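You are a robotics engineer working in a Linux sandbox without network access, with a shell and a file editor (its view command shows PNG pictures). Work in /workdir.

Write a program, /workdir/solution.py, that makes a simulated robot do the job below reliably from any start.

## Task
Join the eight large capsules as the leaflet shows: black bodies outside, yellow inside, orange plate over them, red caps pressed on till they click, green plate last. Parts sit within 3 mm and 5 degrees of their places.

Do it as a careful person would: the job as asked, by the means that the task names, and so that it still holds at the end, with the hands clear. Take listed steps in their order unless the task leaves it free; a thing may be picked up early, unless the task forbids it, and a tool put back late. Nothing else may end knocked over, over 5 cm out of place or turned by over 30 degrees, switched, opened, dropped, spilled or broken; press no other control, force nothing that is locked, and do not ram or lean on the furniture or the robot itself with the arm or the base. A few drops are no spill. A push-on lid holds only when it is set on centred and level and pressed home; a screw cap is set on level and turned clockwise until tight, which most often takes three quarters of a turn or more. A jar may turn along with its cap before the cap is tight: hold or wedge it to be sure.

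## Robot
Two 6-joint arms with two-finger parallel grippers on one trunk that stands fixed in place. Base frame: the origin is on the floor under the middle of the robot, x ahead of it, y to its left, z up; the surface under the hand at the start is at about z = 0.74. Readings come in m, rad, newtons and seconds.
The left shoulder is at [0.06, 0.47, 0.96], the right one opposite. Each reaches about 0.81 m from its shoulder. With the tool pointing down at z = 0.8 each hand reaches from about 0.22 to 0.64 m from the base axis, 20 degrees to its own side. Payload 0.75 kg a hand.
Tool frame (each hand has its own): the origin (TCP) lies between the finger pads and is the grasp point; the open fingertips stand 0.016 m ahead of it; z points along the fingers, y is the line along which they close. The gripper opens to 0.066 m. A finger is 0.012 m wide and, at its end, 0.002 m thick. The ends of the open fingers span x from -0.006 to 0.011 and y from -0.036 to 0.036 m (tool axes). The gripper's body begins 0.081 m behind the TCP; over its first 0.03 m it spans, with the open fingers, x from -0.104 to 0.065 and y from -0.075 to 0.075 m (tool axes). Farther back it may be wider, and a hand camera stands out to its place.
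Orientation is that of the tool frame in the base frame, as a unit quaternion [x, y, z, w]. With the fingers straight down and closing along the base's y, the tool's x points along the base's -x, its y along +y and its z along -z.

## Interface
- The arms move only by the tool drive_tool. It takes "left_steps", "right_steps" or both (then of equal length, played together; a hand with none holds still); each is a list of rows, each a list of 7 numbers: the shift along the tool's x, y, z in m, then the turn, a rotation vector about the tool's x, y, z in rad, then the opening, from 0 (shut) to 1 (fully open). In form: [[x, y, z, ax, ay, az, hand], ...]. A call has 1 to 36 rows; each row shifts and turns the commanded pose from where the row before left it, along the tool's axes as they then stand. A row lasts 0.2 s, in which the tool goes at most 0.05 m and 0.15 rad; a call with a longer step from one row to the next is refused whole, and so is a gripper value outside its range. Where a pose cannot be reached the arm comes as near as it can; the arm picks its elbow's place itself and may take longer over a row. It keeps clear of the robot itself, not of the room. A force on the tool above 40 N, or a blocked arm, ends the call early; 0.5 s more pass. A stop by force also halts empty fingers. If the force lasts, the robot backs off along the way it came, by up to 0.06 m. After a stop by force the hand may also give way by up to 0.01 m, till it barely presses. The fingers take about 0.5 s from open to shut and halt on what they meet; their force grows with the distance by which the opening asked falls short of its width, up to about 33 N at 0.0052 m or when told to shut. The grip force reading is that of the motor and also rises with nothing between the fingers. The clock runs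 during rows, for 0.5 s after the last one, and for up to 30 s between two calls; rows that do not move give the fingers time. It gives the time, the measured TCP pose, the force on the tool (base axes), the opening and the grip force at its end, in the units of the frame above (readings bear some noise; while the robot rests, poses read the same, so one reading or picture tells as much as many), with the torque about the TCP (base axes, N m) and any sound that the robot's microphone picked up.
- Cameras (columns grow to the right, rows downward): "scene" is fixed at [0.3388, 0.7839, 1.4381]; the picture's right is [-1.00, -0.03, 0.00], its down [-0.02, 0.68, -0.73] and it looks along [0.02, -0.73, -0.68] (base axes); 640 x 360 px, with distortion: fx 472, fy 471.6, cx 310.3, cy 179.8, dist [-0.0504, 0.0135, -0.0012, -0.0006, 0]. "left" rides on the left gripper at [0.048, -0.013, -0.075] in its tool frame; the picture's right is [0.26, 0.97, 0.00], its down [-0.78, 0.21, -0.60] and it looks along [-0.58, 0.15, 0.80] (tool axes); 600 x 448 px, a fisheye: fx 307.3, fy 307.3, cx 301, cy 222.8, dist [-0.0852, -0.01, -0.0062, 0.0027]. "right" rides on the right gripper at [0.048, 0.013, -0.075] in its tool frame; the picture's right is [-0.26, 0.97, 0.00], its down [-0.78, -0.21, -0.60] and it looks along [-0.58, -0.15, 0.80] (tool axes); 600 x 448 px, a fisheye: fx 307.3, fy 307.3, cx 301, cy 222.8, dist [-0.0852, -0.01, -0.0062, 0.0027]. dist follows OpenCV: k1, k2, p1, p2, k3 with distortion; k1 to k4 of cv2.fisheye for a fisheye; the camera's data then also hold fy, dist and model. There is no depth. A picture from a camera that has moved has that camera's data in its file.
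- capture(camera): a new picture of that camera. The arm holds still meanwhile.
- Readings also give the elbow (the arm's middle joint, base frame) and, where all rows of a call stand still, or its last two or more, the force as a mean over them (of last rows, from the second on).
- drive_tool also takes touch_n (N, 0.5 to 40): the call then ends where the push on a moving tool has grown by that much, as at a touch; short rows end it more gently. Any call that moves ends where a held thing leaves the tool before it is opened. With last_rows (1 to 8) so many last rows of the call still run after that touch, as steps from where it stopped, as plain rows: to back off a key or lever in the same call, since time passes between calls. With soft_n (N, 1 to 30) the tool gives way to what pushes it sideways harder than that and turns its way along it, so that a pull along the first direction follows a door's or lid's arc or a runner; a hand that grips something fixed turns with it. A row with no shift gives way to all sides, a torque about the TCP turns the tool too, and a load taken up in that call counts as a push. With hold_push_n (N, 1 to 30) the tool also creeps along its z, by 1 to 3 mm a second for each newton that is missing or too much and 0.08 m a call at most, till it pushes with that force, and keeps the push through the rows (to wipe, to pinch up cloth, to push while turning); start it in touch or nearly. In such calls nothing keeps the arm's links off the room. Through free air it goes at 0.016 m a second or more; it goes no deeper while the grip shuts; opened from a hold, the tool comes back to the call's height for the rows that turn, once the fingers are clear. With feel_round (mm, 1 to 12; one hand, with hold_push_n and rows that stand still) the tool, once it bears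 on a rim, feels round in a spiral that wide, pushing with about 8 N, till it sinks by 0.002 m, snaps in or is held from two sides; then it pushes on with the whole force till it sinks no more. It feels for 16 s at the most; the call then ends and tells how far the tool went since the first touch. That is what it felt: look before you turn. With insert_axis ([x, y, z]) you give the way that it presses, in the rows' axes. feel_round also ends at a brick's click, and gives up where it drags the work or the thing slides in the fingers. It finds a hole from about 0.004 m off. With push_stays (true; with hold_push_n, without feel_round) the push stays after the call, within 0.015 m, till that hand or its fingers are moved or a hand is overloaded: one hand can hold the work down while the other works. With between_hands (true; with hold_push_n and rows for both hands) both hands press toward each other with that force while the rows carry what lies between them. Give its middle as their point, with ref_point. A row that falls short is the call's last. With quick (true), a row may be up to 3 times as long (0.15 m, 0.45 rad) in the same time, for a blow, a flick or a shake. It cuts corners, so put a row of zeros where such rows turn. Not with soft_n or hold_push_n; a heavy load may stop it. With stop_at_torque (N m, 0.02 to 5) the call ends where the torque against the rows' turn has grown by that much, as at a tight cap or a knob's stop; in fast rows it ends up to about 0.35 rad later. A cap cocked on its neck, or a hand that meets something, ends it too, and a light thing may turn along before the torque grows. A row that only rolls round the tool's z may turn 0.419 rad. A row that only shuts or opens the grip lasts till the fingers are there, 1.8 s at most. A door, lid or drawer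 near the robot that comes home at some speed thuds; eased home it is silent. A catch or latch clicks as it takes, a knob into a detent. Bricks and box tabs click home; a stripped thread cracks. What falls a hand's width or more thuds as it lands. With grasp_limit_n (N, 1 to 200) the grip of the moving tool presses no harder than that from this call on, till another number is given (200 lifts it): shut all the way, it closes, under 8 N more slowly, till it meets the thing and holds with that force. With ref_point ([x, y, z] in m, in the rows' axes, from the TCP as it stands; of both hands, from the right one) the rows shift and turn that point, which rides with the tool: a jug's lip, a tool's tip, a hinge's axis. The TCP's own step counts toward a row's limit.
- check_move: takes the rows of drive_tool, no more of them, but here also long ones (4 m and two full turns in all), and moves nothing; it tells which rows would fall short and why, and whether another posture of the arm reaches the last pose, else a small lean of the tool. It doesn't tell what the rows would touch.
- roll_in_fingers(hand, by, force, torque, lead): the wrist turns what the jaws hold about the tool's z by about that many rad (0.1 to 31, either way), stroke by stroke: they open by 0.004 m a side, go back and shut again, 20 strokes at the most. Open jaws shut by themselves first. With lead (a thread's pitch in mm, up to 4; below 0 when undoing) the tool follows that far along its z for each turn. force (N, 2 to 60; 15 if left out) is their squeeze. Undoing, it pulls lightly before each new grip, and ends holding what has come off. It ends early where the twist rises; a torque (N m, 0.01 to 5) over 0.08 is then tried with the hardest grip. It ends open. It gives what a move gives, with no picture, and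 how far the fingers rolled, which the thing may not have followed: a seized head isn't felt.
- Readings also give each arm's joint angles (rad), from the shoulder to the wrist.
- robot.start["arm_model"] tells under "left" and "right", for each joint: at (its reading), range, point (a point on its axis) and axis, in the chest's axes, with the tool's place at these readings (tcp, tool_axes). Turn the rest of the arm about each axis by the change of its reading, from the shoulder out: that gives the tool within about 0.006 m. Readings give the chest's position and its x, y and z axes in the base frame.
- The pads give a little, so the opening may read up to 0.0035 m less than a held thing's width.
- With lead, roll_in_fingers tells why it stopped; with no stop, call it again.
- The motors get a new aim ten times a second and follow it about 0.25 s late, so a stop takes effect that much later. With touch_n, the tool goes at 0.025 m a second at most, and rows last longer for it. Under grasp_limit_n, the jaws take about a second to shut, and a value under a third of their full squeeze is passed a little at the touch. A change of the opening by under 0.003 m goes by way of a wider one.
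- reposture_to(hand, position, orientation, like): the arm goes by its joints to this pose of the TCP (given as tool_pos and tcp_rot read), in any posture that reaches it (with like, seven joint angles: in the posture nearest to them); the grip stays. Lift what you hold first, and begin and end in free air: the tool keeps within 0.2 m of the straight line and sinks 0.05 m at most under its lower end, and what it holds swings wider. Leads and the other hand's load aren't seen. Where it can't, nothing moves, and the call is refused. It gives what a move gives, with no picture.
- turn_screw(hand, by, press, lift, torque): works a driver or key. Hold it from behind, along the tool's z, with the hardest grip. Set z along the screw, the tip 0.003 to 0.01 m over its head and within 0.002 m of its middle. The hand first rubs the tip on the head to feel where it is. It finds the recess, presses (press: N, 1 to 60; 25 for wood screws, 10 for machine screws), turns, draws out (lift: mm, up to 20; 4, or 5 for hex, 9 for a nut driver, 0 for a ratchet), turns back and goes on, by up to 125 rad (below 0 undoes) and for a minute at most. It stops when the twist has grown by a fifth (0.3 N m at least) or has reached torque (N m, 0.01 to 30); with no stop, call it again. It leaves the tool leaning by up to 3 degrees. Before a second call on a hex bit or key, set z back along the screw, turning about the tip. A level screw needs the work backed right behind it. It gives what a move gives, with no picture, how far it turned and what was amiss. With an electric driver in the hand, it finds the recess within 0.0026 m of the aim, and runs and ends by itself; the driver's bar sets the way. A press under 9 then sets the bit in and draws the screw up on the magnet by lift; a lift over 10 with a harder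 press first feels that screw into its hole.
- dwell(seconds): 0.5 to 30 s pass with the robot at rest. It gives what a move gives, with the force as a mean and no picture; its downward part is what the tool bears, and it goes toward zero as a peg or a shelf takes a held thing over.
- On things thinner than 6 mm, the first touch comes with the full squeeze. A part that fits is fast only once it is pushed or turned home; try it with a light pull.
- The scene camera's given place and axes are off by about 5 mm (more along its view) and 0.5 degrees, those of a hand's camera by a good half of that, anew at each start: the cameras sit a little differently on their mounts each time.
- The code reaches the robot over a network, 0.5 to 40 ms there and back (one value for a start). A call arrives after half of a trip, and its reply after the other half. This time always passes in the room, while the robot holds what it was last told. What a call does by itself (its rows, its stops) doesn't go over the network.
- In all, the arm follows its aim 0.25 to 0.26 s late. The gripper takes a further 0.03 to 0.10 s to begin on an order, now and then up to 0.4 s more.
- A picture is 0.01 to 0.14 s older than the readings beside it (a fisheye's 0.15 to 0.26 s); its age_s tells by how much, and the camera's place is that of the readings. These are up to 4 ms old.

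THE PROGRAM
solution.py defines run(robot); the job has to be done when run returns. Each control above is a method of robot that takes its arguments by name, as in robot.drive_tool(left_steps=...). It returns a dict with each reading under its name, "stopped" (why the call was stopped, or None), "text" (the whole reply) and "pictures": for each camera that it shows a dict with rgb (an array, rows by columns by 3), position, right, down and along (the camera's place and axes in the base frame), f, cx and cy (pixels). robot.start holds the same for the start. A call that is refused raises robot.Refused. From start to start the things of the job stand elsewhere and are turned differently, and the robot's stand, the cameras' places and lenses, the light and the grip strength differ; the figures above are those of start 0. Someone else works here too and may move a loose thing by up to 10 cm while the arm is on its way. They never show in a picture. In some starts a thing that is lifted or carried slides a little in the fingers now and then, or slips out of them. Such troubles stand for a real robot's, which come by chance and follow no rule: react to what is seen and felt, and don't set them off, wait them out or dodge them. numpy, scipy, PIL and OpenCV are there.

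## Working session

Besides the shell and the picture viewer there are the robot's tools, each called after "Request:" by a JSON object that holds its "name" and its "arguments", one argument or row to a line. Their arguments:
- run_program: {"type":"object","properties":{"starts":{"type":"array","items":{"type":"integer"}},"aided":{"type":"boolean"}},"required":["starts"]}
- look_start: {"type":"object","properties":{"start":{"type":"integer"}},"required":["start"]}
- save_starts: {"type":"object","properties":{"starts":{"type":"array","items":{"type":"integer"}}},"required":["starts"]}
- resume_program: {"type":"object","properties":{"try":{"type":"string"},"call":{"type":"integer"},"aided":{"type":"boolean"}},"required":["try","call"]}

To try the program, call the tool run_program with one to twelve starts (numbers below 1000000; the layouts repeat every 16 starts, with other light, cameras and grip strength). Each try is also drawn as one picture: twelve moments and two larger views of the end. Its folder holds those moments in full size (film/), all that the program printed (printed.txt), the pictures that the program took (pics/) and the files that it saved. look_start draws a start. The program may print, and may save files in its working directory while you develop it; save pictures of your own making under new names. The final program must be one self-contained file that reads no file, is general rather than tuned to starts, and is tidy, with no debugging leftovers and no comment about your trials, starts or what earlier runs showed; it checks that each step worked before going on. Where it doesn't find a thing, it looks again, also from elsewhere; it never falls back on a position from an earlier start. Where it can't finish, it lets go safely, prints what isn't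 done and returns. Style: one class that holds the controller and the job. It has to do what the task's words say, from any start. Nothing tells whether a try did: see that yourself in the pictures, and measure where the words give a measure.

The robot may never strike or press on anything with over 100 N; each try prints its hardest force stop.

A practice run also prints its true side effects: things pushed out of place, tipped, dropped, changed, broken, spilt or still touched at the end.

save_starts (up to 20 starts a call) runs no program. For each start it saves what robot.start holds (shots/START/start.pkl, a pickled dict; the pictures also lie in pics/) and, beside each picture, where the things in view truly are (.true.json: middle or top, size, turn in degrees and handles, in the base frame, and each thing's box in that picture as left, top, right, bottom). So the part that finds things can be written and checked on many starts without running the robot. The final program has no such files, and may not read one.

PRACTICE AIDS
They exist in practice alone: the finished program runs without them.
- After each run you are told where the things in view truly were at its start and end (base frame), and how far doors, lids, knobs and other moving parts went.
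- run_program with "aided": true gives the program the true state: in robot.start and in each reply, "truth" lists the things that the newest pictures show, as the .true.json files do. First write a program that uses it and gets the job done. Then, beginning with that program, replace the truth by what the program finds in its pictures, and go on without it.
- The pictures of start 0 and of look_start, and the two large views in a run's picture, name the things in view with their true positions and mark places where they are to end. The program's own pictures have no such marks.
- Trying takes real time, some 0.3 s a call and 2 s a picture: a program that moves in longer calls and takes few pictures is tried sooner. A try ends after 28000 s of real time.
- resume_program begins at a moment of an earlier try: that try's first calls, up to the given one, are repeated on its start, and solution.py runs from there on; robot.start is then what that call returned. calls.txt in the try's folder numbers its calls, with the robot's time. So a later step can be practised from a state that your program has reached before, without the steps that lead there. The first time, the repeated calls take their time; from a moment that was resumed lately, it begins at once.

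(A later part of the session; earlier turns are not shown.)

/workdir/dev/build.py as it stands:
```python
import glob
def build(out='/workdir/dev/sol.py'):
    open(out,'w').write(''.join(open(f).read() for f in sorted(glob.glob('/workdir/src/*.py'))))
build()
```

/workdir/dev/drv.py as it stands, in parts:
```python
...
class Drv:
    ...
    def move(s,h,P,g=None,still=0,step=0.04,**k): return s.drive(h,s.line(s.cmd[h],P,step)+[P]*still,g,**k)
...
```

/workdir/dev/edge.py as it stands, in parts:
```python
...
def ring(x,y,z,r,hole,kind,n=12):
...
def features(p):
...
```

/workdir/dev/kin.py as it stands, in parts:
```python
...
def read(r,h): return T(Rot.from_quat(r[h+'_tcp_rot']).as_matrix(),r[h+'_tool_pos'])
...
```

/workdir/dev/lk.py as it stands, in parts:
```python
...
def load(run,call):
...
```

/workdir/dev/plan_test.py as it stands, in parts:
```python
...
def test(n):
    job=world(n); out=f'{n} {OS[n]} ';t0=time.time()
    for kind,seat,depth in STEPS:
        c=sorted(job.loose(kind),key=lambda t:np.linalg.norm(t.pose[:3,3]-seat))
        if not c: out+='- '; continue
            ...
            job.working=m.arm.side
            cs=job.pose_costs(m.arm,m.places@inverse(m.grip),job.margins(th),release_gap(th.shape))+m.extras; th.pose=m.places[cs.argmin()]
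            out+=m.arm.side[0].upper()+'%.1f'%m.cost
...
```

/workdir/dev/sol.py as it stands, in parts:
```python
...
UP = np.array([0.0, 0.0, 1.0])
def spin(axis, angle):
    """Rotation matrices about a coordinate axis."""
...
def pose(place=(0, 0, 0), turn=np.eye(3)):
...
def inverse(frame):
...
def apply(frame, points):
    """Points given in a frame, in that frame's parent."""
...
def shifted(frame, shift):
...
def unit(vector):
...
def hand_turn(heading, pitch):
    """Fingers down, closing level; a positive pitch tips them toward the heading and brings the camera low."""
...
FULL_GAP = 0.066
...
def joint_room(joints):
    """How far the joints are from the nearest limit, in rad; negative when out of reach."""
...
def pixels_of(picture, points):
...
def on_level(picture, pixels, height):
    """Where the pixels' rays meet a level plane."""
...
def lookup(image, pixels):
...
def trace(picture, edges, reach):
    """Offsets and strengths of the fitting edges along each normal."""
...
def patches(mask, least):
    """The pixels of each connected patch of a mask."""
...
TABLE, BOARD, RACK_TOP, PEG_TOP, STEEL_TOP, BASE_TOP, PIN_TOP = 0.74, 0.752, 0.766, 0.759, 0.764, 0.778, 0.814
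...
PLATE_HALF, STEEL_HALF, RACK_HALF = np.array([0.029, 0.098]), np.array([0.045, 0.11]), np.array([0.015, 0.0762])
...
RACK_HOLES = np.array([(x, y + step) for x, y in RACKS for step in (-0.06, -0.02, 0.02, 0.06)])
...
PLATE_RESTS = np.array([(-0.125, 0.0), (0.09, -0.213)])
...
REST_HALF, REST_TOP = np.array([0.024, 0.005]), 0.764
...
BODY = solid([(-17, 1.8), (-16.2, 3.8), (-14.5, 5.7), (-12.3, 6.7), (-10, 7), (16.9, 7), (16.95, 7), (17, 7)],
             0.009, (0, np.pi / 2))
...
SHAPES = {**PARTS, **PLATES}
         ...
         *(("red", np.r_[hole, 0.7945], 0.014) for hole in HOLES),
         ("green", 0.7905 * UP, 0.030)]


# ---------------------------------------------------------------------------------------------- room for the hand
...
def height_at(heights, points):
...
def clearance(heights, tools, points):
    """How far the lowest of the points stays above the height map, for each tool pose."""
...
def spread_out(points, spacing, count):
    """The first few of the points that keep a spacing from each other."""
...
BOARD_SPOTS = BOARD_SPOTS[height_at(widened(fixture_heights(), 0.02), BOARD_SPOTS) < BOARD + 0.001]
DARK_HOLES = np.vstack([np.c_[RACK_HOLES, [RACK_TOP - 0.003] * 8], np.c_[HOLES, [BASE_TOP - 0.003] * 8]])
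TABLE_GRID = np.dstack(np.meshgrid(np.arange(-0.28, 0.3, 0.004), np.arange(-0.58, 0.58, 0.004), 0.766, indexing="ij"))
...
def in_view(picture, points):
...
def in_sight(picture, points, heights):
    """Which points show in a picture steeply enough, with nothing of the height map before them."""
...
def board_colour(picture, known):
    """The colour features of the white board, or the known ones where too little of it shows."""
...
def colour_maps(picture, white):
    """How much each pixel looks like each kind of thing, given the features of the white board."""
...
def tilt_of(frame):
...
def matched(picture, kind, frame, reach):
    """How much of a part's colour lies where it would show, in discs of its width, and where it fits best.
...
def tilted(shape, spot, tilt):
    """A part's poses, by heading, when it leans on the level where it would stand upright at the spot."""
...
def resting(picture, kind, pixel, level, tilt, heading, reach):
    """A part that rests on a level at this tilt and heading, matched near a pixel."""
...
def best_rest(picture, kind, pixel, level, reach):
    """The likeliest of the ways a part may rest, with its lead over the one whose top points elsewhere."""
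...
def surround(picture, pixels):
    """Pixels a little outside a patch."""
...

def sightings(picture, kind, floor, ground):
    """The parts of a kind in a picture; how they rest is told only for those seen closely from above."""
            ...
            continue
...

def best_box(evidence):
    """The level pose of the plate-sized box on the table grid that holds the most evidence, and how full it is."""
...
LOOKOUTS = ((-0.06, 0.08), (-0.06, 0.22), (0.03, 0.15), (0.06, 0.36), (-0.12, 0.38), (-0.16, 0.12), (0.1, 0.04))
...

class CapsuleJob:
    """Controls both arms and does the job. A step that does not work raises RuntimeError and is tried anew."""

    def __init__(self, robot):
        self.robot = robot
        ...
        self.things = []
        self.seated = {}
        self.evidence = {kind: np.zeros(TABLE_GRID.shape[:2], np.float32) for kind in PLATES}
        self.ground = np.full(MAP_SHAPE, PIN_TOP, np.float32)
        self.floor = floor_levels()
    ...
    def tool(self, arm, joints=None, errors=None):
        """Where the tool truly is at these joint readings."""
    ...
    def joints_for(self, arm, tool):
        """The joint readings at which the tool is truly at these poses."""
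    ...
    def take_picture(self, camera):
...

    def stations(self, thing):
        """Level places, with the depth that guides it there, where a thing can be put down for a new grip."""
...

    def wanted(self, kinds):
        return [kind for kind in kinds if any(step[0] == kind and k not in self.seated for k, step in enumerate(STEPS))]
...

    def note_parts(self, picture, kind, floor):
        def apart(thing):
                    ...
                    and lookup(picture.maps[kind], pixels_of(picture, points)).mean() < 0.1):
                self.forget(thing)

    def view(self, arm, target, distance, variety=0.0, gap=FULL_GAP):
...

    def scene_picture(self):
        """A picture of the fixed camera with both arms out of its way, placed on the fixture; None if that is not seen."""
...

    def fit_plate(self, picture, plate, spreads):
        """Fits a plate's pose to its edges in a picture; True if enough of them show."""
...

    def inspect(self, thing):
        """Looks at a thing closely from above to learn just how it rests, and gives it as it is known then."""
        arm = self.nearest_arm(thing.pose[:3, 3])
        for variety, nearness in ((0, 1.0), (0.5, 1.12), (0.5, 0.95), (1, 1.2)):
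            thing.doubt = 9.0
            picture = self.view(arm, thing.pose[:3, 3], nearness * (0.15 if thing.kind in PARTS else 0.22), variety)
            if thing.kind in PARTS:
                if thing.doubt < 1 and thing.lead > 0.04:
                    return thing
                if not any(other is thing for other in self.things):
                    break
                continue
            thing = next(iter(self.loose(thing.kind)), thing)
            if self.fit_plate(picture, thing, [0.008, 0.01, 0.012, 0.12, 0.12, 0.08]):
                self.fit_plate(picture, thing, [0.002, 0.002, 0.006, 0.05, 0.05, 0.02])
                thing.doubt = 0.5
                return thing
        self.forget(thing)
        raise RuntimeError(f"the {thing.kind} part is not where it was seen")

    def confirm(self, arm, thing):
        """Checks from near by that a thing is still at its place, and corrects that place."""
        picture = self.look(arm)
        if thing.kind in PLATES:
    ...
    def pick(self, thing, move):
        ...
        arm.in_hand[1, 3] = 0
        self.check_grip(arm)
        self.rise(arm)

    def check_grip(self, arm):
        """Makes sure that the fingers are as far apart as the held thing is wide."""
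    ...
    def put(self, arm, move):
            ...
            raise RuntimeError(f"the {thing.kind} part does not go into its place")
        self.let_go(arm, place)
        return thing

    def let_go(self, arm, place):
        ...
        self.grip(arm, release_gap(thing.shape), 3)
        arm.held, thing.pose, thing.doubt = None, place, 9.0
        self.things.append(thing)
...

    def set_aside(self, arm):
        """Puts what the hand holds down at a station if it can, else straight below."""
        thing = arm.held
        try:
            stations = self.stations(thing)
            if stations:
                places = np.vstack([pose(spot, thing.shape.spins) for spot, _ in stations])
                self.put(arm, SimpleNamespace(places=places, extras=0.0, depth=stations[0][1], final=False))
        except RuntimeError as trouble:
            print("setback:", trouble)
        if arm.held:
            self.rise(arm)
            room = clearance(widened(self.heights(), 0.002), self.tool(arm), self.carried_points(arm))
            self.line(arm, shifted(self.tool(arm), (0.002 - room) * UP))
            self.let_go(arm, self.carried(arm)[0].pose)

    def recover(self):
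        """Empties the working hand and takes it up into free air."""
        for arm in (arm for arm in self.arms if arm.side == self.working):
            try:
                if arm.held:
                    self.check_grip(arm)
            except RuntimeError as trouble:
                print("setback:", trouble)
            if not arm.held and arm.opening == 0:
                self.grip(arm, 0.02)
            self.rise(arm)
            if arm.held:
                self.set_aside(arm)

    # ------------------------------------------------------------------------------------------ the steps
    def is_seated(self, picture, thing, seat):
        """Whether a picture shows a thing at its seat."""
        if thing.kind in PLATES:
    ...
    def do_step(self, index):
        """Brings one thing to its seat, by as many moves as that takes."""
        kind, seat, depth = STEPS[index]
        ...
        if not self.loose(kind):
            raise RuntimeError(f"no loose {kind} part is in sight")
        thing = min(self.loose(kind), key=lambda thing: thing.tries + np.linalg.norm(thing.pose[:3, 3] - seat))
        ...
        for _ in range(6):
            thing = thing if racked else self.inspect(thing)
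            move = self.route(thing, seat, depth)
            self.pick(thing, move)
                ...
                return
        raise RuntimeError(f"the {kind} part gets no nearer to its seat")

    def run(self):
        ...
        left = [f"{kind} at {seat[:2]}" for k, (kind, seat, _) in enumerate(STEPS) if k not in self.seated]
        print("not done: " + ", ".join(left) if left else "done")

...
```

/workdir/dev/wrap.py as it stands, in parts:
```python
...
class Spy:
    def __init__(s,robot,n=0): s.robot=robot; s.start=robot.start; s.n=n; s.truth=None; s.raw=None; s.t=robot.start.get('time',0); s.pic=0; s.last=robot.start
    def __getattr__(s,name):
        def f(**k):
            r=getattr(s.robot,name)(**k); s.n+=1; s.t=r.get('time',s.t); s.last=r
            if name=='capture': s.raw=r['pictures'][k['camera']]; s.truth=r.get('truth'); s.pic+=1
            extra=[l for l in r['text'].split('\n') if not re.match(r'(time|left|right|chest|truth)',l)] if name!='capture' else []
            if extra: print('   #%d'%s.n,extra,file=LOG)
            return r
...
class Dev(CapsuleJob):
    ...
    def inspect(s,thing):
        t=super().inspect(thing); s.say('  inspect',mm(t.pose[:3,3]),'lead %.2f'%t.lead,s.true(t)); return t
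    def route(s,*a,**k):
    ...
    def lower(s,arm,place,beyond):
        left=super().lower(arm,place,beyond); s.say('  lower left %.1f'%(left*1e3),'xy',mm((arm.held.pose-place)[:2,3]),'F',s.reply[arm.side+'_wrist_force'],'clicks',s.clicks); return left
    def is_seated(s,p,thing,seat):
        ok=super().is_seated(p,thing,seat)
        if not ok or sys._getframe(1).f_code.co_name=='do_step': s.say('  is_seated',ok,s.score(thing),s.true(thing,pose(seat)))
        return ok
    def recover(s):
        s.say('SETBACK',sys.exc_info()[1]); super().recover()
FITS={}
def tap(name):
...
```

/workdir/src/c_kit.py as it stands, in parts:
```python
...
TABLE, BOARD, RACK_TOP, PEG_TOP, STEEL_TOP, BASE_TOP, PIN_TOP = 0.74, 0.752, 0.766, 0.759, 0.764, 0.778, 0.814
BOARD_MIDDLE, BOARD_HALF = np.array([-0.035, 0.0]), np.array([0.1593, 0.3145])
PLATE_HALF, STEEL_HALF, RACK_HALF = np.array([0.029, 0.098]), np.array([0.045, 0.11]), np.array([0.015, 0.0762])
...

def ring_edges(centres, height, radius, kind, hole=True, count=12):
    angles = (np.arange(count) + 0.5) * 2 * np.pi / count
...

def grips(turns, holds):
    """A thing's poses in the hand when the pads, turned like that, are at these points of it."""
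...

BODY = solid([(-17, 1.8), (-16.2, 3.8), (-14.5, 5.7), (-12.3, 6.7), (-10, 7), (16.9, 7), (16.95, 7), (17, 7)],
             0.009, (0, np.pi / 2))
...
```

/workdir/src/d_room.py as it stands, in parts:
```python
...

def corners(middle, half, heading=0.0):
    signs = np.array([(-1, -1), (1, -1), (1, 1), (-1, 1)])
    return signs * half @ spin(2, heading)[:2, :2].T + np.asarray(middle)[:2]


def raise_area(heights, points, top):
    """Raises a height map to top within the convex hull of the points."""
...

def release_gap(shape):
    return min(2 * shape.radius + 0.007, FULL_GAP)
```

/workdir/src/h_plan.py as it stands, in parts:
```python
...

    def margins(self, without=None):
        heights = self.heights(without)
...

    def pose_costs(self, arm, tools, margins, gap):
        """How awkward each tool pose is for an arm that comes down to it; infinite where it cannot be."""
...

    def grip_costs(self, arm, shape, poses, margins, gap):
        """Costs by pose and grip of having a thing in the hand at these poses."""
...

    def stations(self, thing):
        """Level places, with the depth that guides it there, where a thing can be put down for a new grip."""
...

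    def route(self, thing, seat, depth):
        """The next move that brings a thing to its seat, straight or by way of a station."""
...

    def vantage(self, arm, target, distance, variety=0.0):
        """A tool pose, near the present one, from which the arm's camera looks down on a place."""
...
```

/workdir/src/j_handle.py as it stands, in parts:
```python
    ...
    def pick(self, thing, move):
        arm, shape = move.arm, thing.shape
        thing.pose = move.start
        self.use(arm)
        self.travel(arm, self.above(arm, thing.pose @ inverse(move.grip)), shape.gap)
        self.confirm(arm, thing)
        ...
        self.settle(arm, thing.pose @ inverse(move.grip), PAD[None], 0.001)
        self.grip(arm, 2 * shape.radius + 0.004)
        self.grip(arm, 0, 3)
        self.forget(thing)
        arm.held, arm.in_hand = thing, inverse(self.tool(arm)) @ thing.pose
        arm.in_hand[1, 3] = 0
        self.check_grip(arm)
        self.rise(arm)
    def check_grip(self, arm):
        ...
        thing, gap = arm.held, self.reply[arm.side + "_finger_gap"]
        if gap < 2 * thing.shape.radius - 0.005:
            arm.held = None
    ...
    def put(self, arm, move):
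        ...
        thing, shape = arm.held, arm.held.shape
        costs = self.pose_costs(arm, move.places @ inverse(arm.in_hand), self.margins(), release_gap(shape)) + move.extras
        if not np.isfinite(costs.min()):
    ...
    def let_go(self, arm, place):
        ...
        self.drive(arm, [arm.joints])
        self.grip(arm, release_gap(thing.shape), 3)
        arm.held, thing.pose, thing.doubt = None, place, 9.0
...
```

View /workdir/v/a.png

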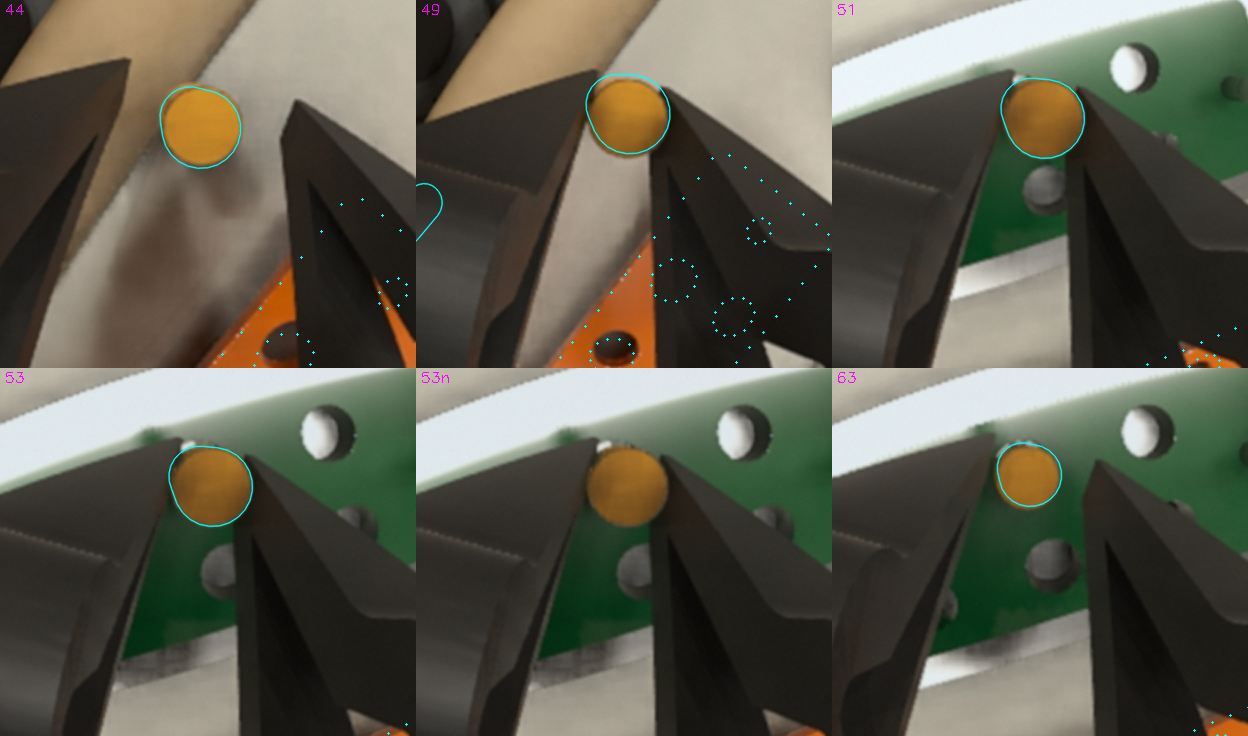

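```bash
cd /workdir && python - <<'E'
def sub(p,*pairs):
    s=open('/workdir/'+p).read()
    for a,b in zip(pairs[::2],pairs[1::2]):
        if isinstance(a,tuple):
            i=s.index(a[0]); j=s.index(a[1],i) if a[1] else len(s); s=s[:i]+b+s[j:]
        else:
            assert s.count(a)==1,(p,a,s.count(a)); s=s.replace(a,b)
    open('/workdir/'+p,'w').write(s)
import inspect
open('/workdir/dev/ed.py','w').write('''def sub(p,*pairs):
    s=open('/workdir/'+p).read()
    for a,b in zip(pairs[::2],pairs[1::2]):
        if isinstance(a,tuple):
            i=s.index(a[0]); j=s.index(a[1],i) if a[1] else len(s); s=s[:i]+b+s[j:]
        else:
            assert s.count(a)==1,(p,a,s.count(a)); s=s.replace(a,b)
    open('/workdir/'+p,'w').write(s)
''')
sub('src/c_kit.py',('def grips(turns','BODY = solid'),'''def way_to_hold(turns, holds, costs, width, gap):
    """A thing's poses in the hand when the pads, turned like that, are at these points of it, and the fingers' gaps."""
    return SimpleNamespace(grips=inverse(pose(holds - turns @ PAD, turns)).reshape(-1, 4, 4), costs=np.repeat(costs, len(turns)),
                           width=width, gap=gap, release=min(width + 0.007, FULL_GAP))


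def solid(profile, hold, tilts, mouth=None):
    """A part that is round about its z, held at that height and at rest at these tilts.

    The profile lists height over its middle and radius, in mm.
    """
    profile = np.array(profile) / 1e3
    radius, rings = profile[:, 1].max(), [ring_edges([(0, 0)], *ring, 0, False, 24) for ring in profile]
    normals = [ring[:, 3:6] * rise - UP * flare for ring, (rise, flare) in zip(rings, unit(np.gradient(profile, axis=0)))]
    normals[0], normals[-1] = normals[0] * 0 - UP, normals[-1] * 0 + UP
    turns, shallow = hand_turn(0, np.arange(72) * np.pi / 36), np.array([0, 0.002])[:, None, None]
    across = way_to_hold(turns, hold * UP - shallow * turns[:, :, 2], [0, 0.3], 2 * radius, 2 * radius + 0.02)
    return SimpleNamespace(hull=np.vstack(rings)[:, :3], normals=np.vstack(normals), half=profile[-1, 0], radius=radius,
                           tilts=tilts, mouth=mouth, tips=-profile[-1:, :1] * UP, spins=spin(2, HEADINGS), ways=[across])


def plate(half, kind, hole):
    """A plate of that half thickness; it is held across or, far from the robot, between a hole and its end."""
    def pad_heights(turns, depth):
        return half - depth - (np.array([(-0.0048, 0, 0.0056), (0.0049, 0, 0.0056)]) @ turns[:, 2].T).min(0)

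    turns, along = hand_turn(np.pi / 2, np.arange(-12, 13) * np.pi / 36), np.arange(-4, 5) * 0.012
    holds = along[:, None, None] * np.eye(3)[1] + pad_heights(turns, min(2 * half, half + 0.004))[:, None] * UP
    across = way_to_hold(turns, holds, 300 * along ** 2, 2 * PLATE_HALF[0], FULL_GAP)
    turns, ends = hand_turn(0, np.arange(-6, 7) * np.pi / 36), corners((0, 0), np.array([HOLES[0, 0], 0.079]))
    holds = np.c_[ends, np.zeros(4)][:, None] + pad_heights(turns, 0.006)[:, None] * UP
    by_end = way_to_hold(turns, holds, [3] * 4, 0.038, 0.046)
    rim = box_edges((0, 0), 0, PLATE_HALF, 0)[:, :3]
    return SimpleNamespace(hull=np.vstack([rim + half * UP, rim - half * UP]), half=half, spins=spin(2, np.array([0, np.pi])),
                           edges=plate_edges(half, kind, hole, 0.00445), tips=np.c_[PINS, [-half] * 2], ways=[across, by_end])


''',
'def ring_edges(','''def corners(middle, half, heading=0.0):
    signs = np.array([(-1, -1), (1, -1), (1, 1), (-1, 1)])
    return signs * half @ spin(2, heading)[:2, :2].T + np.asarray(middle)[:2]


def ring_edges(''')
sub('src/d_room.py',('def corners(','def raise_area'),'',('\n\ndef release_gap',None),'\n\n')
sub('src/h_plan.py',('    def margins(','    def pose_costs'),'''    def margins(self, without=None, built=False):
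        """Height maps widened by each margin, as things stand or with the fixture fully built up."""
        heights = self.heights(without)
        if built:
            raise_area(heights, corners((0, 0), PLATE_HALF - 0.002), BUILT_TOP)
        return [(widened(heights, margin), price) for margin, price in MARGINS]

''',
('    def grip_costs(','    def stations'),'''    def grip_costs(self, shape, way, poses, margins, gap):
        """Costs by arm, pose and grip of having a thing in the hand at these poses."""
        tools = poses[:, None] @ inverse(way.grips)
        if len(shape.spins) > 2:
            tools[np.abs(tools[..., 2, 1]) > 0.02] = pose()
        return np.array([self.pose_costs(arm, tools, margins, gap) + way.costs for arm in self.arms])

    def pick_costs(self, thing, way, margins):
        return self.grip_costs(thing.shape, way, thing.pose @ pose(turn=thing.shape.spins), margins, way.gap)

''',
('    def route(','    def vantage'),'''    def cheapest(self, thing, way, picks, puts, places, extras, depth, final=False):
        """The move with the arm and grip for which taking a thing and putting it at one of the places costs least."""
        totals = picks.min(1) + (puts + np.reshape(extras, (-1, 1))).min(1) + [[0.3 * (arm.side != self.working)] for arm in self.arms]
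        side, grip = np.unravel_index(totals.argmin(), totals.shape)
        return SimpleNamespace(cost=totals.min(), arm=self.arms[side], way=way, grip=way.grips[grip], places=places, extras=extras,
                               start=thing.pose @ pose(turn=thing.shape.spins[picks[side, :, grip].argmin()]), depth=depth, final=final)

    def detours(self, thing, way, picks, ends):
        """The moves that put a thing down at a station, each with the cost of going on from there.

        A lying cap is stood up there, perhaps with a lean that it loses by itself, or else laid on its side first.
        """
        shape, margins, usual = thing.shape, self.margins(thing, built=thing.kind in PARTS), thing.shape.ways[0]
        for spot, depth in self.stations(thing):
            places = pose(spot, shape.spins)
            upright = self.grip_costs(shape, usual, places, margins, usual.gap)
            onward = 1.5 + (upright.min(1) + ends).min()
            options = [(places, onward)]
            if shape is CAP and tilt_of(thing.pose) > 1:
                options = [(tilted(shape, spot, lean), min(onward, 9) + 2 * abs(lean)) for lean in (-0.26, -0.13, 0, 0.13, 0.26)]
                places = np.vstack([tilted(shape, spot, tilt) for tilt in (CAP.tilts[1], -CAP.tilts[1])])
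                leaning = np.minimum(np.roll(upright, 2, 2), np.roll(upright, -2, 2)).min(1)[:, None]
                flips = (self.grip_costs(shape, way, places, margins, way.gap) + leaning).min((0, 2)).reshape(2, -1)
                flips = np.minimum(flips, np.roll(flips[::-1], len(HEADINGS) // 2, 1)).ravel()
                options.append((places, min(onward, 9) + 1.5 + np.minimum(flips, 12)))
            for places, extras in options:
                yield self.cheapest(thing, way, picks, self.grip_costs(shape, way, places, margins, way.gap), places, extras, depth)

    def route(self, thing, seat, depth, straight=True):
        """The next move that brings a thing to its seat, straight if that is allowed and easy, else by a station."""
        shape, margins, seats, moves = thing.shape, self.margins(thing), pose(seat, thing.shape.spins), []
        puts = self.grip_costs(shape, shape.ways[0], seats, margins, shape.ways[0].release)
        for way in shape.ways:
            picks = self.pick_costs(thing, way, margins)
            if straight and way is shape.ways[0]:
                moves.append(self.cheapest(thing, way, picks, puts, seats, 0.0, depth, final=True))
            if all(move.cost > 3 for move in moves) and np.isfinite(picks).any():
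                moves += self.detours(thing, way, picks, puts.min(1))
        if not any(np.isfinite(move.cost) for move in moves):
            raise RuntimeError(f"there is no way to take the {thing.kind} part")
        return min(moves, key=lambda move: move.cost)

    def gets_hemmed_in(self, thing):
        """Whether a loose part will be much harder to take once the fixture is built up."""
        now, later = (self.pick_costs(thing, thing.shape.ways[0], self.margins(thing, built)).min() for built in (False, True))
        return later > now + 2

''')
sub('src/c_kit.py','BOARD_MIDDLE, BOARD_HALF =','BUILT_TOP = 0.805\nBOARD_MIDDLE, BOARD_HALF =')
sub('src/j_handle.py',
'arm, shape = move.arm, thing.shape\n','arm, shape, way = move.arm, thing.shape, move.way\n',
'inverse(move.grip)), shape.gap)','inverse(move.grip)), way.gap)',
'self.grip(arm, 2 * shape.radius + 0.004)','self.grip(arm, way.width + 0.004)',
'''        arm.held, arm.in_hand = thing, inverse(self.tool(arm)) @ thing.pose
        arm.in_hand[1, 3] = 0
''','''        arm.held, arm.way, arm.in_hand = thing, way, inverse(self.tool(arm)) @ thing.pose
        arm.in_hand[1, 3] = move.grip[1, 3]
''',
'gap < 2 * thing.shape.radius - 0.005','gap < arm.way.width - 0.005',
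'release_gap(shape)) + move.extras','arm.way.release) + move.extras',
'release_gap(thing.shape)','arm.way.release')
sub('dev/plan_test.py','release_gap(th.shape)','m.way.release',
'''    for kind,seat,depth in STEPS:
''','''    for th in [t for t in job.things if t.kind in PARTS and job.gets_hemmed_in(t)]:
        try:
            m=job.route(th,*next(s[1:] for s in STEPS if s[0]==th.kind),False); cs=job.pose_costs(m.arm,m.places@inverse(m.grip),job.margins(th),m.way.release)+m.extras
            out+='[early %s%s %.1f] '%(th.kind[0],(th.pose[:2,3]*1e3).round(),m.cost); th.pose=m.places[cs.argmin()]
        except RuntimeError: out+='[earlyFAIL] '
    for kind,seat,depth in STEPS:
''')
E
cd dev && time python plan_test.py "range(16)"
```

```text
0 (0.47, 0.01) yL0.4 yL0.1 yL0.1 yL0.1 bL0.2 bL0.2 bL0.3 bL0.1 oL1.1 rL1.8 rL1.3 rL1.0 rR1.6 rR1.0 rR1.2 - - gR0.2  3s
1 (0.52, 0.11) yL0.4 yL0.1 yL0.1 yL0.1 bL0.1 bL0.1 bL0.1 bL0.1 oL1.1 rL1.0 rR2.9L1.3 rL1.0 rL1.1 rR1.6 rR2.9L1.3 - - gR3.5L0.4  7s
2 (0.52, -0.04) yR0.4 yL0.5 yR0.4 yL0.4 bR0.5 bL0.4 bR0.4 bL0.4 oR1.5 rR1.0 rR1.0 rR1.1 rR1.4 rR1.0 rR1.0 - - gR0.2  3s
3 (0.47, 0.01) [early r[ 69. -35.] 2.4] yL0.6 yL0.1 yR0.9 yL0.4 bL0.1 bL0.2 bL0.3 bL0.1 oL1.1 rL1.1 rR1.3 r(117)R7.9R4.6~14R1.1 rR1.3 rR1.0 r(180)R6.9R2.5 - - gR1.1  27s
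4 (0.52, -0.04) [early r[97. 11.] 3.6] yR0.4 yR1.2 yR0.1 yL0.4 bR0.4 bL0.4 bR0.4 bL0.4 oR1.5 rR1.1 rR1.0 rR1.1 rR1.2 rR1.0 rR1.1 - - gR0.1  4s
5 (0.57, 0.11) yL0.4 yL0.1 yL0.1 yL0.1 bL0.5 bL0.1 bL0.2 bL0.1 oL1.2 rL1.4 rL1.8 rL1.0 rL1.0 rL1.8 rR2.9L1.3 r(117)R5.7L2.8 - gR8.3L0.6  10s
6 (0.47, 0.01) yR0.8 yL0.4 yL0.1 yL0.1 bL0.1 bL0.2 bL0.3 bL0.1 oL1.1 rR1.3 rR1.0 rR1.1 rR1.2 rR1.0 rR1.1 - - gR0.1  3s
7 (0.47, -0.09) yR0.4 yR0.1 yR0.1 yR0.1 bL2.0R0.4 bL0.4 bL1.7R0.4 bL0.5 oR1.4 rR1.0 rR1.0 rR1.1 rR1.3 rR1.0 rR1.1 - - gR0.1  5s
8 (0.52, 0.06) yL0.4 yL0.1 yL0.1 yL0.1 bL0.3 bL0.2 bL0.2 bL0.1 oL1.1 rL1.5 rL1.0 rR2.9L1.3 rR3.0L1.4 rR2.0 rR1.2 - - gR1.5  5s
9 (0.52, -0.04) [early r[94. 70.] 4.0] yR0.7 yL0.5 yL0.3 yL0.1 bR0.4 bL0.4 bL1.5 bL0.1 oR1.5 rR1.0 rR1.1 rR1.2 rR1.1 rR2.3 rR1.3 - - gR0.1  4s
10 (0.52, 0.06) [early r[ 74. -20.] 2.9] yL0.9 yL0.1 yL0.1 yL0.1 bL0.1 bL0.1 bL0.2 bL0.1 oL1.1 rL1.0 rL1.0 rL1.1 rL2.5 rR1.3 rR1.2 - - gR1.5  4s
11 (0.47, -0.09) yR0.7 yL0.6 yR0.4 yL0.4 bR2.3 bL0.4 bL1.7R0.4 bL0.4 oR1.4 rR1.0 rR1.0 rR1.0 rR1.0 rR1.0 r(153)R13.4L7.1~14R1.4 - - gR0.8  18s
12 (0.52, 0.06) yL0.4 yL0.1 yL0.1 yL0.1 bL0.3 bL0.1 bL0.2 bL0.1 oL1.1 rL1.1 rR1.8 r(153)L7.1L3.9~7L1.0 rR4.1L1.4 rR1.3 rR1.2 - - gL8.7L0.1  17s
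13 (0.52, -0.09) [early r[ 74. 100.] 4.9] yR0.4 yL1.4 yR0.4 yL0.7 bR3.0 bL0.9 b(89)L4.0R0.4 bL0.6 oR1.4 rR1.1 rR1.0 rR1.0 rR1.0 rR1.0 r(153)R7.0R2.5 - - gR1.1  12s
14 (0.57, 0.01) [earlyFAIL] yL0.9 yL0.2 yL0.3 yL0.1 bR4.3 bL0.5 bL1.0 bL0.1 oL2.5 rR3.0 rR1.9 rR2.3 rR3.2L1.9 rR1.3 rR1.3 - - gR3.1L1.8  5s
15 (0.52, 0.01) [early r[ 73. -63.] 2.7] yL0.4 yL0.1 yL0.1 yL0.1 bL1.2 bL0.1 bR0.4 bL0.4 oL1.4 rR1.5 rR1.1 rR1.4 rR2.1 rR1.0 rR1.1 - - gR0.5  4s
real	1m13.010s
user	2m16.806s
sys	0m6.184s
```

```bash
cd /workdir/dev && cat > e7.py <<'E'
from lk import *
rows=[]
for d in sum((glob.glob('/workdir/runs/%s*'%r) for r in sys.argv[1].split(',')),[]):
  for f in sorted(glob.glob(d+'/looks/*.pkl')):
    c=int(os.path.basename(f)[:-4]); l=U(open(f,'rb')).load()
    if l['caller']!='view' or any(t.kind=='orange' and t.seated for t in l['things']): continue
    p,l=load(d,c)
    for spot in [np.r_[h,.781] for h in HOLES]+[np.r_[h,.769] for h in RACK_HOLES]:
        s=p.camera[:3,3]-spot; dist=np.linalg.norm(s)
        if dist>0.33 or s[2]<0.75*dist or not in_view(p,apply(pose(spot),BODY.hull*1.2)).all(): continue
        k=[t.kind for t in l['things'] if np.linalg.norm(t.pose[:2,3]-spot[:2])<0.003]
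        if k and k[0]!='black': continue
        sc,fr=matched(p,'black',pose(spot),3); top=apply(pose(spot),ring_edges([(0,0)],.017,.005,0)[:,:3]); li=lookup(p.features[...,0],pixels_of(p,top))-l['white'][0]
        rows.append((bool(k),spot[2]>.78,sc,li.max(),li.std(),dist,np.degrees(np.arccos(s[2]/dist))))
R=np.array(rows); np.set_printoptions(precision=2)
for fill in (0,1):
  for base in (0,1):
    r=R[(R[:,0]==fill)&(R[:,1]==base)]
    if len(r): print(fill,base,len(r),'score',np.percentile(r[:,2],[0,5,50,95,100]),'maxlight',np.percentile(r[:,3],[0,5,50,95,100]),'std',np.percentile(r[:,4],[0,5,50,95,100]))
E
python e7.py 020,021
```

```text
0 0 44 score [-1.8  -1.62 -0.65 -0.22 -0.09] maxlight [-0.59 -0.44 -0.24 -0.07 -0.01] std [0.02 0.03 0.26 0.49 0.55]
0 1 32 score [-2.14 -1.84 -1.01 -0.48 -0.29] maxlight [-0.98 -0.93 -0.69 -0.06  0.03] std [0.01 0.02 0.21 0.35 0.41]
1 1 7 score [-0.61 -0.27  0.9   1.04  1.06] maxlight [-1.1  -1.07 -0.99 -0.73 -0.63] std [0.01 0.01 0.03 0.11 0.14]
```

```bash
cd /workdir && cat > src/k_job.py <<'E'

    # ------------------------------------------------------------------------------------------ the steps

    def is_seated(self, picture, thing, seat):
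        """Whether a picture shows a thing at its seat."""
        if thing.kind in PLATES:
            seen = self.fit_plate(picture, thing, [0.001, 0.001, 0.008, 0.04, 0.04, 0.01])
            ends = apply(thing.pose, thing.shape.tips + thing.shape.half * UP) - seat
            return seen and np.abs(ends[:, 2]).max() < 0.0025 and np.linalg.norm(ends.mean(0)) < 0.003
        score, frame = matched(picture, thing.kind, pose(seat), 8)
        return score > 0.4 and np.linalg.norm(frame[:3, 3] - seat) < 0.003

    def unseated(self, steps, picture=None):
        """Those of these steps whose thing shows at its seat neither in the picture nor in further views."""
        for variety in (0, 0, 1, 1, 1)[picture is None:]:
            if steps:
                middle = np.mean([STEPS[k][1] for k in steps], 0)
                picture = picture or self.view(self.nearest_arm(middle), middle, 0.18, variety)
                steps, picture = [k for k in steps if not self.is_seated(picture, self.seated[k], STEPS[k][1])], None
        return steps

    def check_seats(self, steps, picture=None):
        """Looks at what these steps have seated; a step whose thing is not there is to do again."""
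        for k in self.unseated(steps, picture):
            self.seated.pop(k).seated = False
        if any(k not in self.seated for k in steps):
            raise RuntimeError("a part is not in its seat")

    def next_thing(self, kind, seat):
        """The loose thing to take for a seat; one that has gone missing is searched for first."""
        if self.missing(kind) > self.unfound[kind] or all(thing.tries > 2 for thing in self.loose(kind)):
            self.search_for(kind)
        if not self.loose(kind):
            raise RuntimeError(f"no loose {kind} part is in sight")
        return min(self.loose(kind), key=lambda thing: thing.tries + np.linalg.norm(thing.pose[:3, 3] - seat))

    def do_step(self, index):
        """Brings one thing to its seat, by as many moves as that takes."""
        kind, seat, depth = STEPS[index]
        if kind in PLATES:
            self.check_seats([k for k in self.seated if STEPS[k][0] in COVERED[kind]])
        thing = self.next_thing(kind, seat)
        thing.tries += 1
        for _ in range(6):
            thing = self.inspect(thing)
            move = self.route(thing, seat, depth)
            self.pick(thing, move)
            self.put(move.arm, move)
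            if move.final:
                self.seated[index], thing.seated = thing, True
                self.check_seats([index], self.look(move.arm))
                return
        raise RuntimeError(f"the {kind} part gets no nearer to its seat")

    def bring_out(self, thing):
        """Moves a part that would get hemmed in to a station, and has it taken first of its kind."""
        thing.tries = -1
        move = self.route(self.inspect(thing), *next(step[1:] for step in STEPS if step[0] == thing.kind), straight=False)
        self.pick(thing, move)
        self.put(move.arm, move)

    def attempt(self, action, *arguments):
        """Whether an action worked."""
        try:
            action(*arguments)
        except (RuntimeError, self.robot.Refused) as trouble:
            print("setback:", trouble)
            return False
        return True

    def run(self):
        if any(self.attempt(self.begin) for _ in range(3)):
            for thing in [thing for thing in self.things if thing.kind in PARTS and self.gets_hemmed_in(thing)]:
                if not self.attempt(self.bring_out, thing):
                    self.recover()
            for _ in range(len(STEPS) + SPARE_ATTEMPTS):
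                if self.steps_left() and not self.attempt(self.do_step, self.steps_left()[0]):
                    self.recover()
        for arm in self.arms:
            self.attempt(self.park, arm)
        left = [f"step {k + 1} ({STEPS[k][0]})" for k in self.steps_left()]
        print("not done: " + ", ".join(left) if left else "done")


def run(robot):
    CapsuleJob(robot).run()
E
cd dev && python - <<'E'
from ed import sub
sub('src/c_kit.py','''         ("green", 0.7905 * UP, 0.030)]
''','''         ("green", 0.7905 * UP, 0.030)]
COVERED = {"orange": ("yellow", "black"), "green": ("red",)}
''')
sub('src/f_robot.py','\n\n\nclass CapsuleJob','\nSPARE_ATTEMPTS = 24\n\n\nclass CapsuleJob',
'        self.seated = {}\n','        self.seated = {}\n        self.unfound = dict.fromkeys(SHAPES, 0)\n')
sub('src/e_parts.py','DARK_HOLES = np.vstack([np.c_[RACK_HOLES, [RACK_TOP - 0.003] * 8], np.c_[HOLES, [BASE_TOP - 0.003] * 8]])',
'SOCKETS = np.vstack([np.c_[RACK_HOLES, [BOARD] * 8], np.c_[HOLES, [STEEL_TOP] * 8]]) + BODY.half * UP',
('def sightings(','def best_box'),'''def in_socket(picture, kind, pixel):
    """A body that stands in the hole of a rack or of the base plate that shows nearest to a pixel, or None."""
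    socket = SOCKETS[np.linalg.norm(pixels_of(picture, SOCKETS + BODY.half * UP) - pixel, axis=1).argmin()]
    score, frame = matched(picture, kind, pose(socket), 8)
    if score > 0.6 and np.linalg.norm(frame[:3, 3] - socket) < 0.002:
        return SimpleNamespace(kind=kind, pose=pose(socket), score=score, lead=1.0)
    return None


def sightings(picture, kind, floor, ground):
    """The parts of a kind in a picture; how they rest is told only for those seen closely from above."""
    shape, holes, light = SHAPES[kind], pixels_of(picture, SOCKETS - 0.006 * UP), picture.features[..., 0]
    mask = cv2.morphologyEx((picture.maps[kind] > 0.5).astype(np.uint8), cv2.MORPH_OPEN, np.ones((3, 3)))
    for pixels in patches(mask, 20):
        middle, ring = pixels.mean(0), surround(picture, pixels)
        spot = on_level(picture, middle, BOARD + shape.half)
        sight, level = picture.camera[:3, 3] - spot[0], float(height_at(floor, spot[0]))
        distance = np.linalg.norm(sight)
        size = picture.focal[0] * shape.radius / distance
        if not (1.8 < len(pixels) / size ** 2 < 16 and level > 0 and in_sight(picture, spot + 0.02 * UP, ground)[0]):
            continue
        close = distance < 0.2 and sight[2] > 0.88 * distance and lookup(picture.free, ring).all()
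        hole_gap, reach = np.linalg.norm(holes - middle, axis=1).min() / size, int(size * 1.2) + 1
        seen = in_socket(picture, kind, middle) if shape is BODY and distance < 0.33 and hole_gap < 3 else None
        if not seen:
            blurred = np.percentile(lookup(light, ring), 40) - np.median(lookup(light, pixels)) < 0.42
            if kind == "black" and (hole_gap < 1 or blurred):
                continue
            seen = best_rest(picture, kind, middle, level, reach) if close else resting(picture, kind, middle, level, 0, 0, reach)
        seen.doubt = distance * (0.3 + np.arccos(sight[2] / distance)) + (not close)
        if seen.score > 0.45:
            yield seen


''')
sub('src/i_find.py',
('    def wanted(','    def note_parts'),'''    def steps_left(self):
        return [k for k in range(len(STEPS)) if k not in self.seated]

    def needed(self, kind):
        return sum(STEPS[k][0] == kind for k in self.steps_left())

    def missing(self, kind):
        return self.needed(kind) - len(self.loose(kind))

    def observe(self, picture):
        """Brings what is known of the loose things up to date with a picture."""
        floor = self.floor.copy()
        for kind in filter(self.needed, PLATES):
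            self.note_plate(picture, kind)
        for plate in (thing for thing in self.things if thing.kind in PLATES):
            top = np.zeros_like(floor)
            raise_area(top, apply(plate.pose, plate.shape.hull), 1)
            floor[top > 0] = (plate.seated or plate.doubt < 1) * (plate.pose[2, 3] + plate.shape.half)
        for kind in filter(self.needed, PARTS):
            self.note_parts(picture, kind, floor)

    def note_plate(self, picture, kind):
        """Gathers a plate's colour on a grid over the table; its rough pose comes from that unless it is known better."""
        points, evidence = TABLE_GRID.reshape(-1, 3), self.evidence[kind].reshape(-1)
        seen = in_sight(picture, points, self.ground)
        if kind == "green":
            seen &= (np.abs(points[:, :2]) > STEEL_HALF).any(1)
        evidence[seen] += 0.6 * (lookup(picture.maps[kind], pixels_of(picture, points[seen])) - 0.3 - evidence[seen])
        fullness, rough = best_box(self.evidence[kind])
        if fullness < 0.1:
            return
        if not self.loose(kind):
            self.add_thing(kind, rough, 2.0)
        plate = self.loose(kind)[0]
        if plate.doubt > 1 or np.linalg.norm((plate.pose - rough)[:2, 3]) > 0.025:
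            plate.pose, plate.doubt = rough, 2.0

''',
('    def scene_picture(','    def fit_plate'),'''    def overview(self, arm, y):
        """A picture from high above the table, for which the fixture's place need not be known."""
        self.use(arm)
        self.travel(arm, self.vantage(arm, np.array([0.48, y, BOARD]), 0.36), FULL_GAP)
        return self.take_picture(arm.side)

    def begin(self):
        """Finds the fixture, with the fixed camera or else with those of the hands, and then the loose things."""
        for arm in self.arms:
            self.park(arm)
        picture = self.take_picture("scene")
        seen = self.place_fixture(picture, 0.008)
        if not seen and not any(self.place_fixture(self.overview(arm, y), 0.04) for arm in self.arms for y in (0, 0.1, -0.1)):
            raise RuntimeError("the fixture is not in sight")
        self.ground = self.surroundings()
        if seen:
            picture.maps = colour_maps(picture, board_colour(picture, self.arms[0].white))
            self.observe(picture)
        for arm, place in self.lookouts():
            self.view(arm, place, 0.27, gap=FULL_GAP / (1 + (arm.measured == 1)))

    def lookouts(self):
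        """Places all over the table, each with the arm that looks at it."""
        return [(arm, np.array([x, y * np.sign(arm.shoulder[1]), BOARD]))
                for arm in sorted(self.arms, key=lambda arm: (arm.side != self.working, arm.side == "left")) for x, y in LOOKOUTS]

    def search_for(self, kind):
        """Looks at the plates and then over the table, from new angles, till one more thing of a kind is known."""
        count = len(self.loose(kind))
        for plate in (plate for other in PLATES if kind in PARTS for plate in self.loose(other)):
            self.attempt(self.inspect, plate)
        for arm, place in self.lookouts():
            if len(self.loose(kind)) <= count:
                self.attempt(self.view, arm, place + np.r_[self.random.normal(0, 0.02, 2), 0], self.random.uniform(0.2, 0.28), 0.5)
        self.unfound[kind] = self.missing(kind)

''',
('    def inspect(','    def confirm'),'''    def inspect(self, thing):
        """Looks at a thing closely from above to learn just how it rests."""
        arm = self.nearest_arm(thing.pose[:3, 3])
        for variety, nearness in ((0, 1.0), (0.5, 1.12), (0.5, 0.95), (1, 1.2)):
            if thing.kind in PARTS:
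                thing.doubt = 9.0
                self.view(arm, thing.pose[:3, 3], nearness * 0.15, variety)
                if thing.doubt < 1 and thing.lead > 0.04:
                    return
                if not any(other is thing for other in self.things):
                    break
                continue
            picture = self.view(arm, thing.pose[:3, 3], nearness * 0.22, variety)
            if self.fit_plate(picture, thing, [0.008, 0.01, 0.012, 0.12, 0.12, 0.08]):
                self.fit_plate(picture, thing, [0.002, 0.002, 0.006, 0.05, 0.05, 0.02])
                thing.doubt = 0.5
                self.observe(picture)
                return
            thing.doubt = 9.0
        self.forget(thing)
        raise RuntimeError(f"the {thing.kind} part is not where it was seen")

''')
sub('src/k_job.py','            thing = self.inspect(thing)\n','            self.inspect(thing)\n',
'        move = self.route(self.inspect(thing), *next','        self.inspect(thing)\n        move = self.route(thing, *next')
sub('src/j_handle.py',
'''        self.forget(thing)
        arm.held, arm.way''','''        if abs(self.reply[arm.side + "_finger_gap"] - way.width + 0.001) > 0.004:
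            raise RuntimeError(f"the fingers did not take the {thing.kind} part properly")
        self.forget(thing)
        self.evidence.get(thing.kind, np.zeros(0)).fill(0)
        arm.held, arm.way''',
'''        self.check_grip(arm)
        self.rise(arm)

    def check_grip''','''        self.rise(arm)

    def check_grip''',
'''        self.let_go(arm, place)
        return thing
''','''        self.let_go(arm, place)
''',
'arm.held, thing.pose, thing.doubt = None, place, 9.0','arm.held, thing.pose, thing.doubt = None, place, 0.9',
('    def set_aside(',None),'''    def set_aside(self, arm):
        """Puts what the hand holds down at a station."""
        stations = self.stations(arm.held)
        if not stations:
            raise RuntimeError(f"there is no free place for the {arm.held.kind} part")
        places = np.vstack([pose(spot, arm.held.shape.spins) for spot, _ in stations])
        self.put(arm, SimpleNamespace(places=places, extras=0.0, depth=stations[0][1], final=False))

    def set_down(self, arm):
        """Lets go of the held thing just as it is, low over the free spot that is easiest to reach."""
        spots = np.array([spot for spot, _ in self.free_spots(arm.held)] + [self.carried(arm)[0].pose[:3, 3]])
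        tools = pose(spots, spin(2, HEADINGS)[:, None] @ arm.held.pose[:3, :3]).reshape(-1, 4, 4) @ inverse(arm.in_hand)
        tools = shifted(tools, (0.002 - clearance(widened(self.heights(), 0.002), tools, self.carried_points(arm)))[:, None] * UP)
        costs = tools[:, 2, 3] + np.maximum(0.1 - joint_room(self.joints_for(arm, tools)), 0)
        self.travel(arm, self.above(arm, tools[costs.argmin()]))
        self.line(arm, tools[costs.argmin()])
        self.let_go(arm, self.carried(arm)[0].pose)

    def recover(self):
        """Empties the working hand and takes it up into free air."""
        for arm in (arm for arm in self.arms if arm.side == self.working):
            if arm.held:
                self.attempt(self.check_grip, arm)
            if not arm.held and arm.opening == 0:
                self.attempt(self.grip, arm, self.reply[arm.side + "_finger_gap"] + 0.01, 3)
            any(self.attempt(self.rise, arm) for _ in range(2))
            for way_out in (self.set_aside, self.set_down, lambda arm: self.let_go(arm, self.carried(arm)[0].pose)):
                if arm.held and not self.attempt(way_out, arm):
                    self.attempt(self.rise, arm)
''')
sub('src/h_plan.py',('    def stations(','    def cheapest'),'''    def free_spots(self, thing):
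        """Bare, level spots for a thing's middle: some between the arms, and some near it and easy to reach."""
        spots, room = TABLE_GRID[::3, ::3].reshape(-1, 3).copy(), widened(self.heights(thing), 0.024)
        spots[:, 2] = height_at(self.floor, spots)
        flat = (height_at(room, spots) <= spots[:, 2]) & (-height_at(widened(-self.floor, 0.028), spots) >= spots[:, 2])
        spots = spots[flat & (spots[:, 2] < BOARD + 0.001)] + thing.shape.half * UP
        spans = np.array([np.linalg.norm((spots - apply(self.base, arm.shoulder))[:, :2], axis=1) for arm in self.arms])
        way = np.linalg.norm(spots - thing.pose[:3, 3], axis=1)
        return [(spot, 0) for rank in (spans.max(0) + 0.05 * way, np.abs(spans.min(0) - 0.48) + 0.4 * way)
                for spot in spread_out(spots[np.argsort(rank)], 0.05, 5)]

    def stations(self, thing):
        """Places where a thing can be put down for a new grip, each with the depth that guides it there."""
        shape, heights = thing.shape, self.heights(thing)
        if shape is CAP:
            return self.free_spots(thing)
        if shape is BODY:
            free = height_at(widened(heights, 0.008), RACK_HOLES) < RACK_TOP + 0.001
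            return [(socket, RACK_TOP - BOARD) for socket in SOCKETS[:len(RACK_HOLES)][free]]
        return [(spot + shape.half * UP, 0) for spot in np.c_[PLATE_RESTS, [REST_TOP] * 2]
                if height_at(heights, shape.hull * 1.1 + spot).max() < REST_TOP + 0.001]

''')
sub('dev/wrap.py',"    def __getattr__(s,name):\n","    def __getattr__(s,name):\n        if name=='Refused': return s.robot.Refused\n",
"t=super().inspect(thing); s.say('  inspect',mm(t.pose[:3,3]),'lead %.2f'%t.lead,s.true(t)); return t","super().inspect(thing); t=thing; s.say('  inspect',mm(t.pose[:3,3]),'lead %.2f'%t.lead,s.true(t))",
"if not ok or sys._getframe(1).f_code.co_name=='do_step':","if not ok or thing.kind in PLATES:",
"""    def recover(s):
        s.say('SETBACK',sys.exc_info()[1]); super().recover()
""","""    def attempt(s,action,*a):
        def act(*a):
            try: action(*a)
            except Exception as e: s.say('SETBACK',getattr(action,'__name__',''),e); raise
        return super().attempt(act,*a)
    def check_grip(s,arm):
        super().check_grip(arm)
        if sys._getframe(1).f_code.co_name=='lower':
            f=sys._getframe(1).f_locals; s.trace.append('%s%.0f'%(mm((s.tool(arm)@arm.in_hand-f['place'])[:3,3]),s.reply[arm.side+'_wrist_force'][2]))
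    def search_for(s,kind):
        s.say('SEARCH',kind); super().search_for(kind); s.say('  found',[mm(t.pose[:3,3]) for t in s.loose(kind)])
    def bring_out(s,thing):
        s.say('EARLY',thing.kind); super().bring_out(thing)
""",
"        left=super().lower(arm,place,beyond); s.say('  lower left %.1f'%(left*1e3),'xy',mm((arm.held.pose-place)[:2,3]),'F',s.reply[arm.side+'_wrist_force'],'clicks',s.clicks); return left",
"        s.trace=[]; c=s.clicks; left=super().lower(arm,place,beyond); s.say('  lower left %.1f'%(left*1e3),'click'*(s.clicks-c),' '.join(s.trace)); return left",
"            if extra: print(","            if extra and extra!=['heard: snap']: print(")
E
python build.py && python -c "import sol" && python -m pyflakes sol.py 2>/dev/null | head; cd .. ; git init -q . 2>/dev/null; printf 'runs\nshots\nv\n*.pkl\nstart0\n__pycache__\n' > .gitignore; git add -A >/dev/null 2>&1; git commit -qm "full pipeline" 2>&1 | tail -1
```

```text
bash: line 437: git: command not found
```

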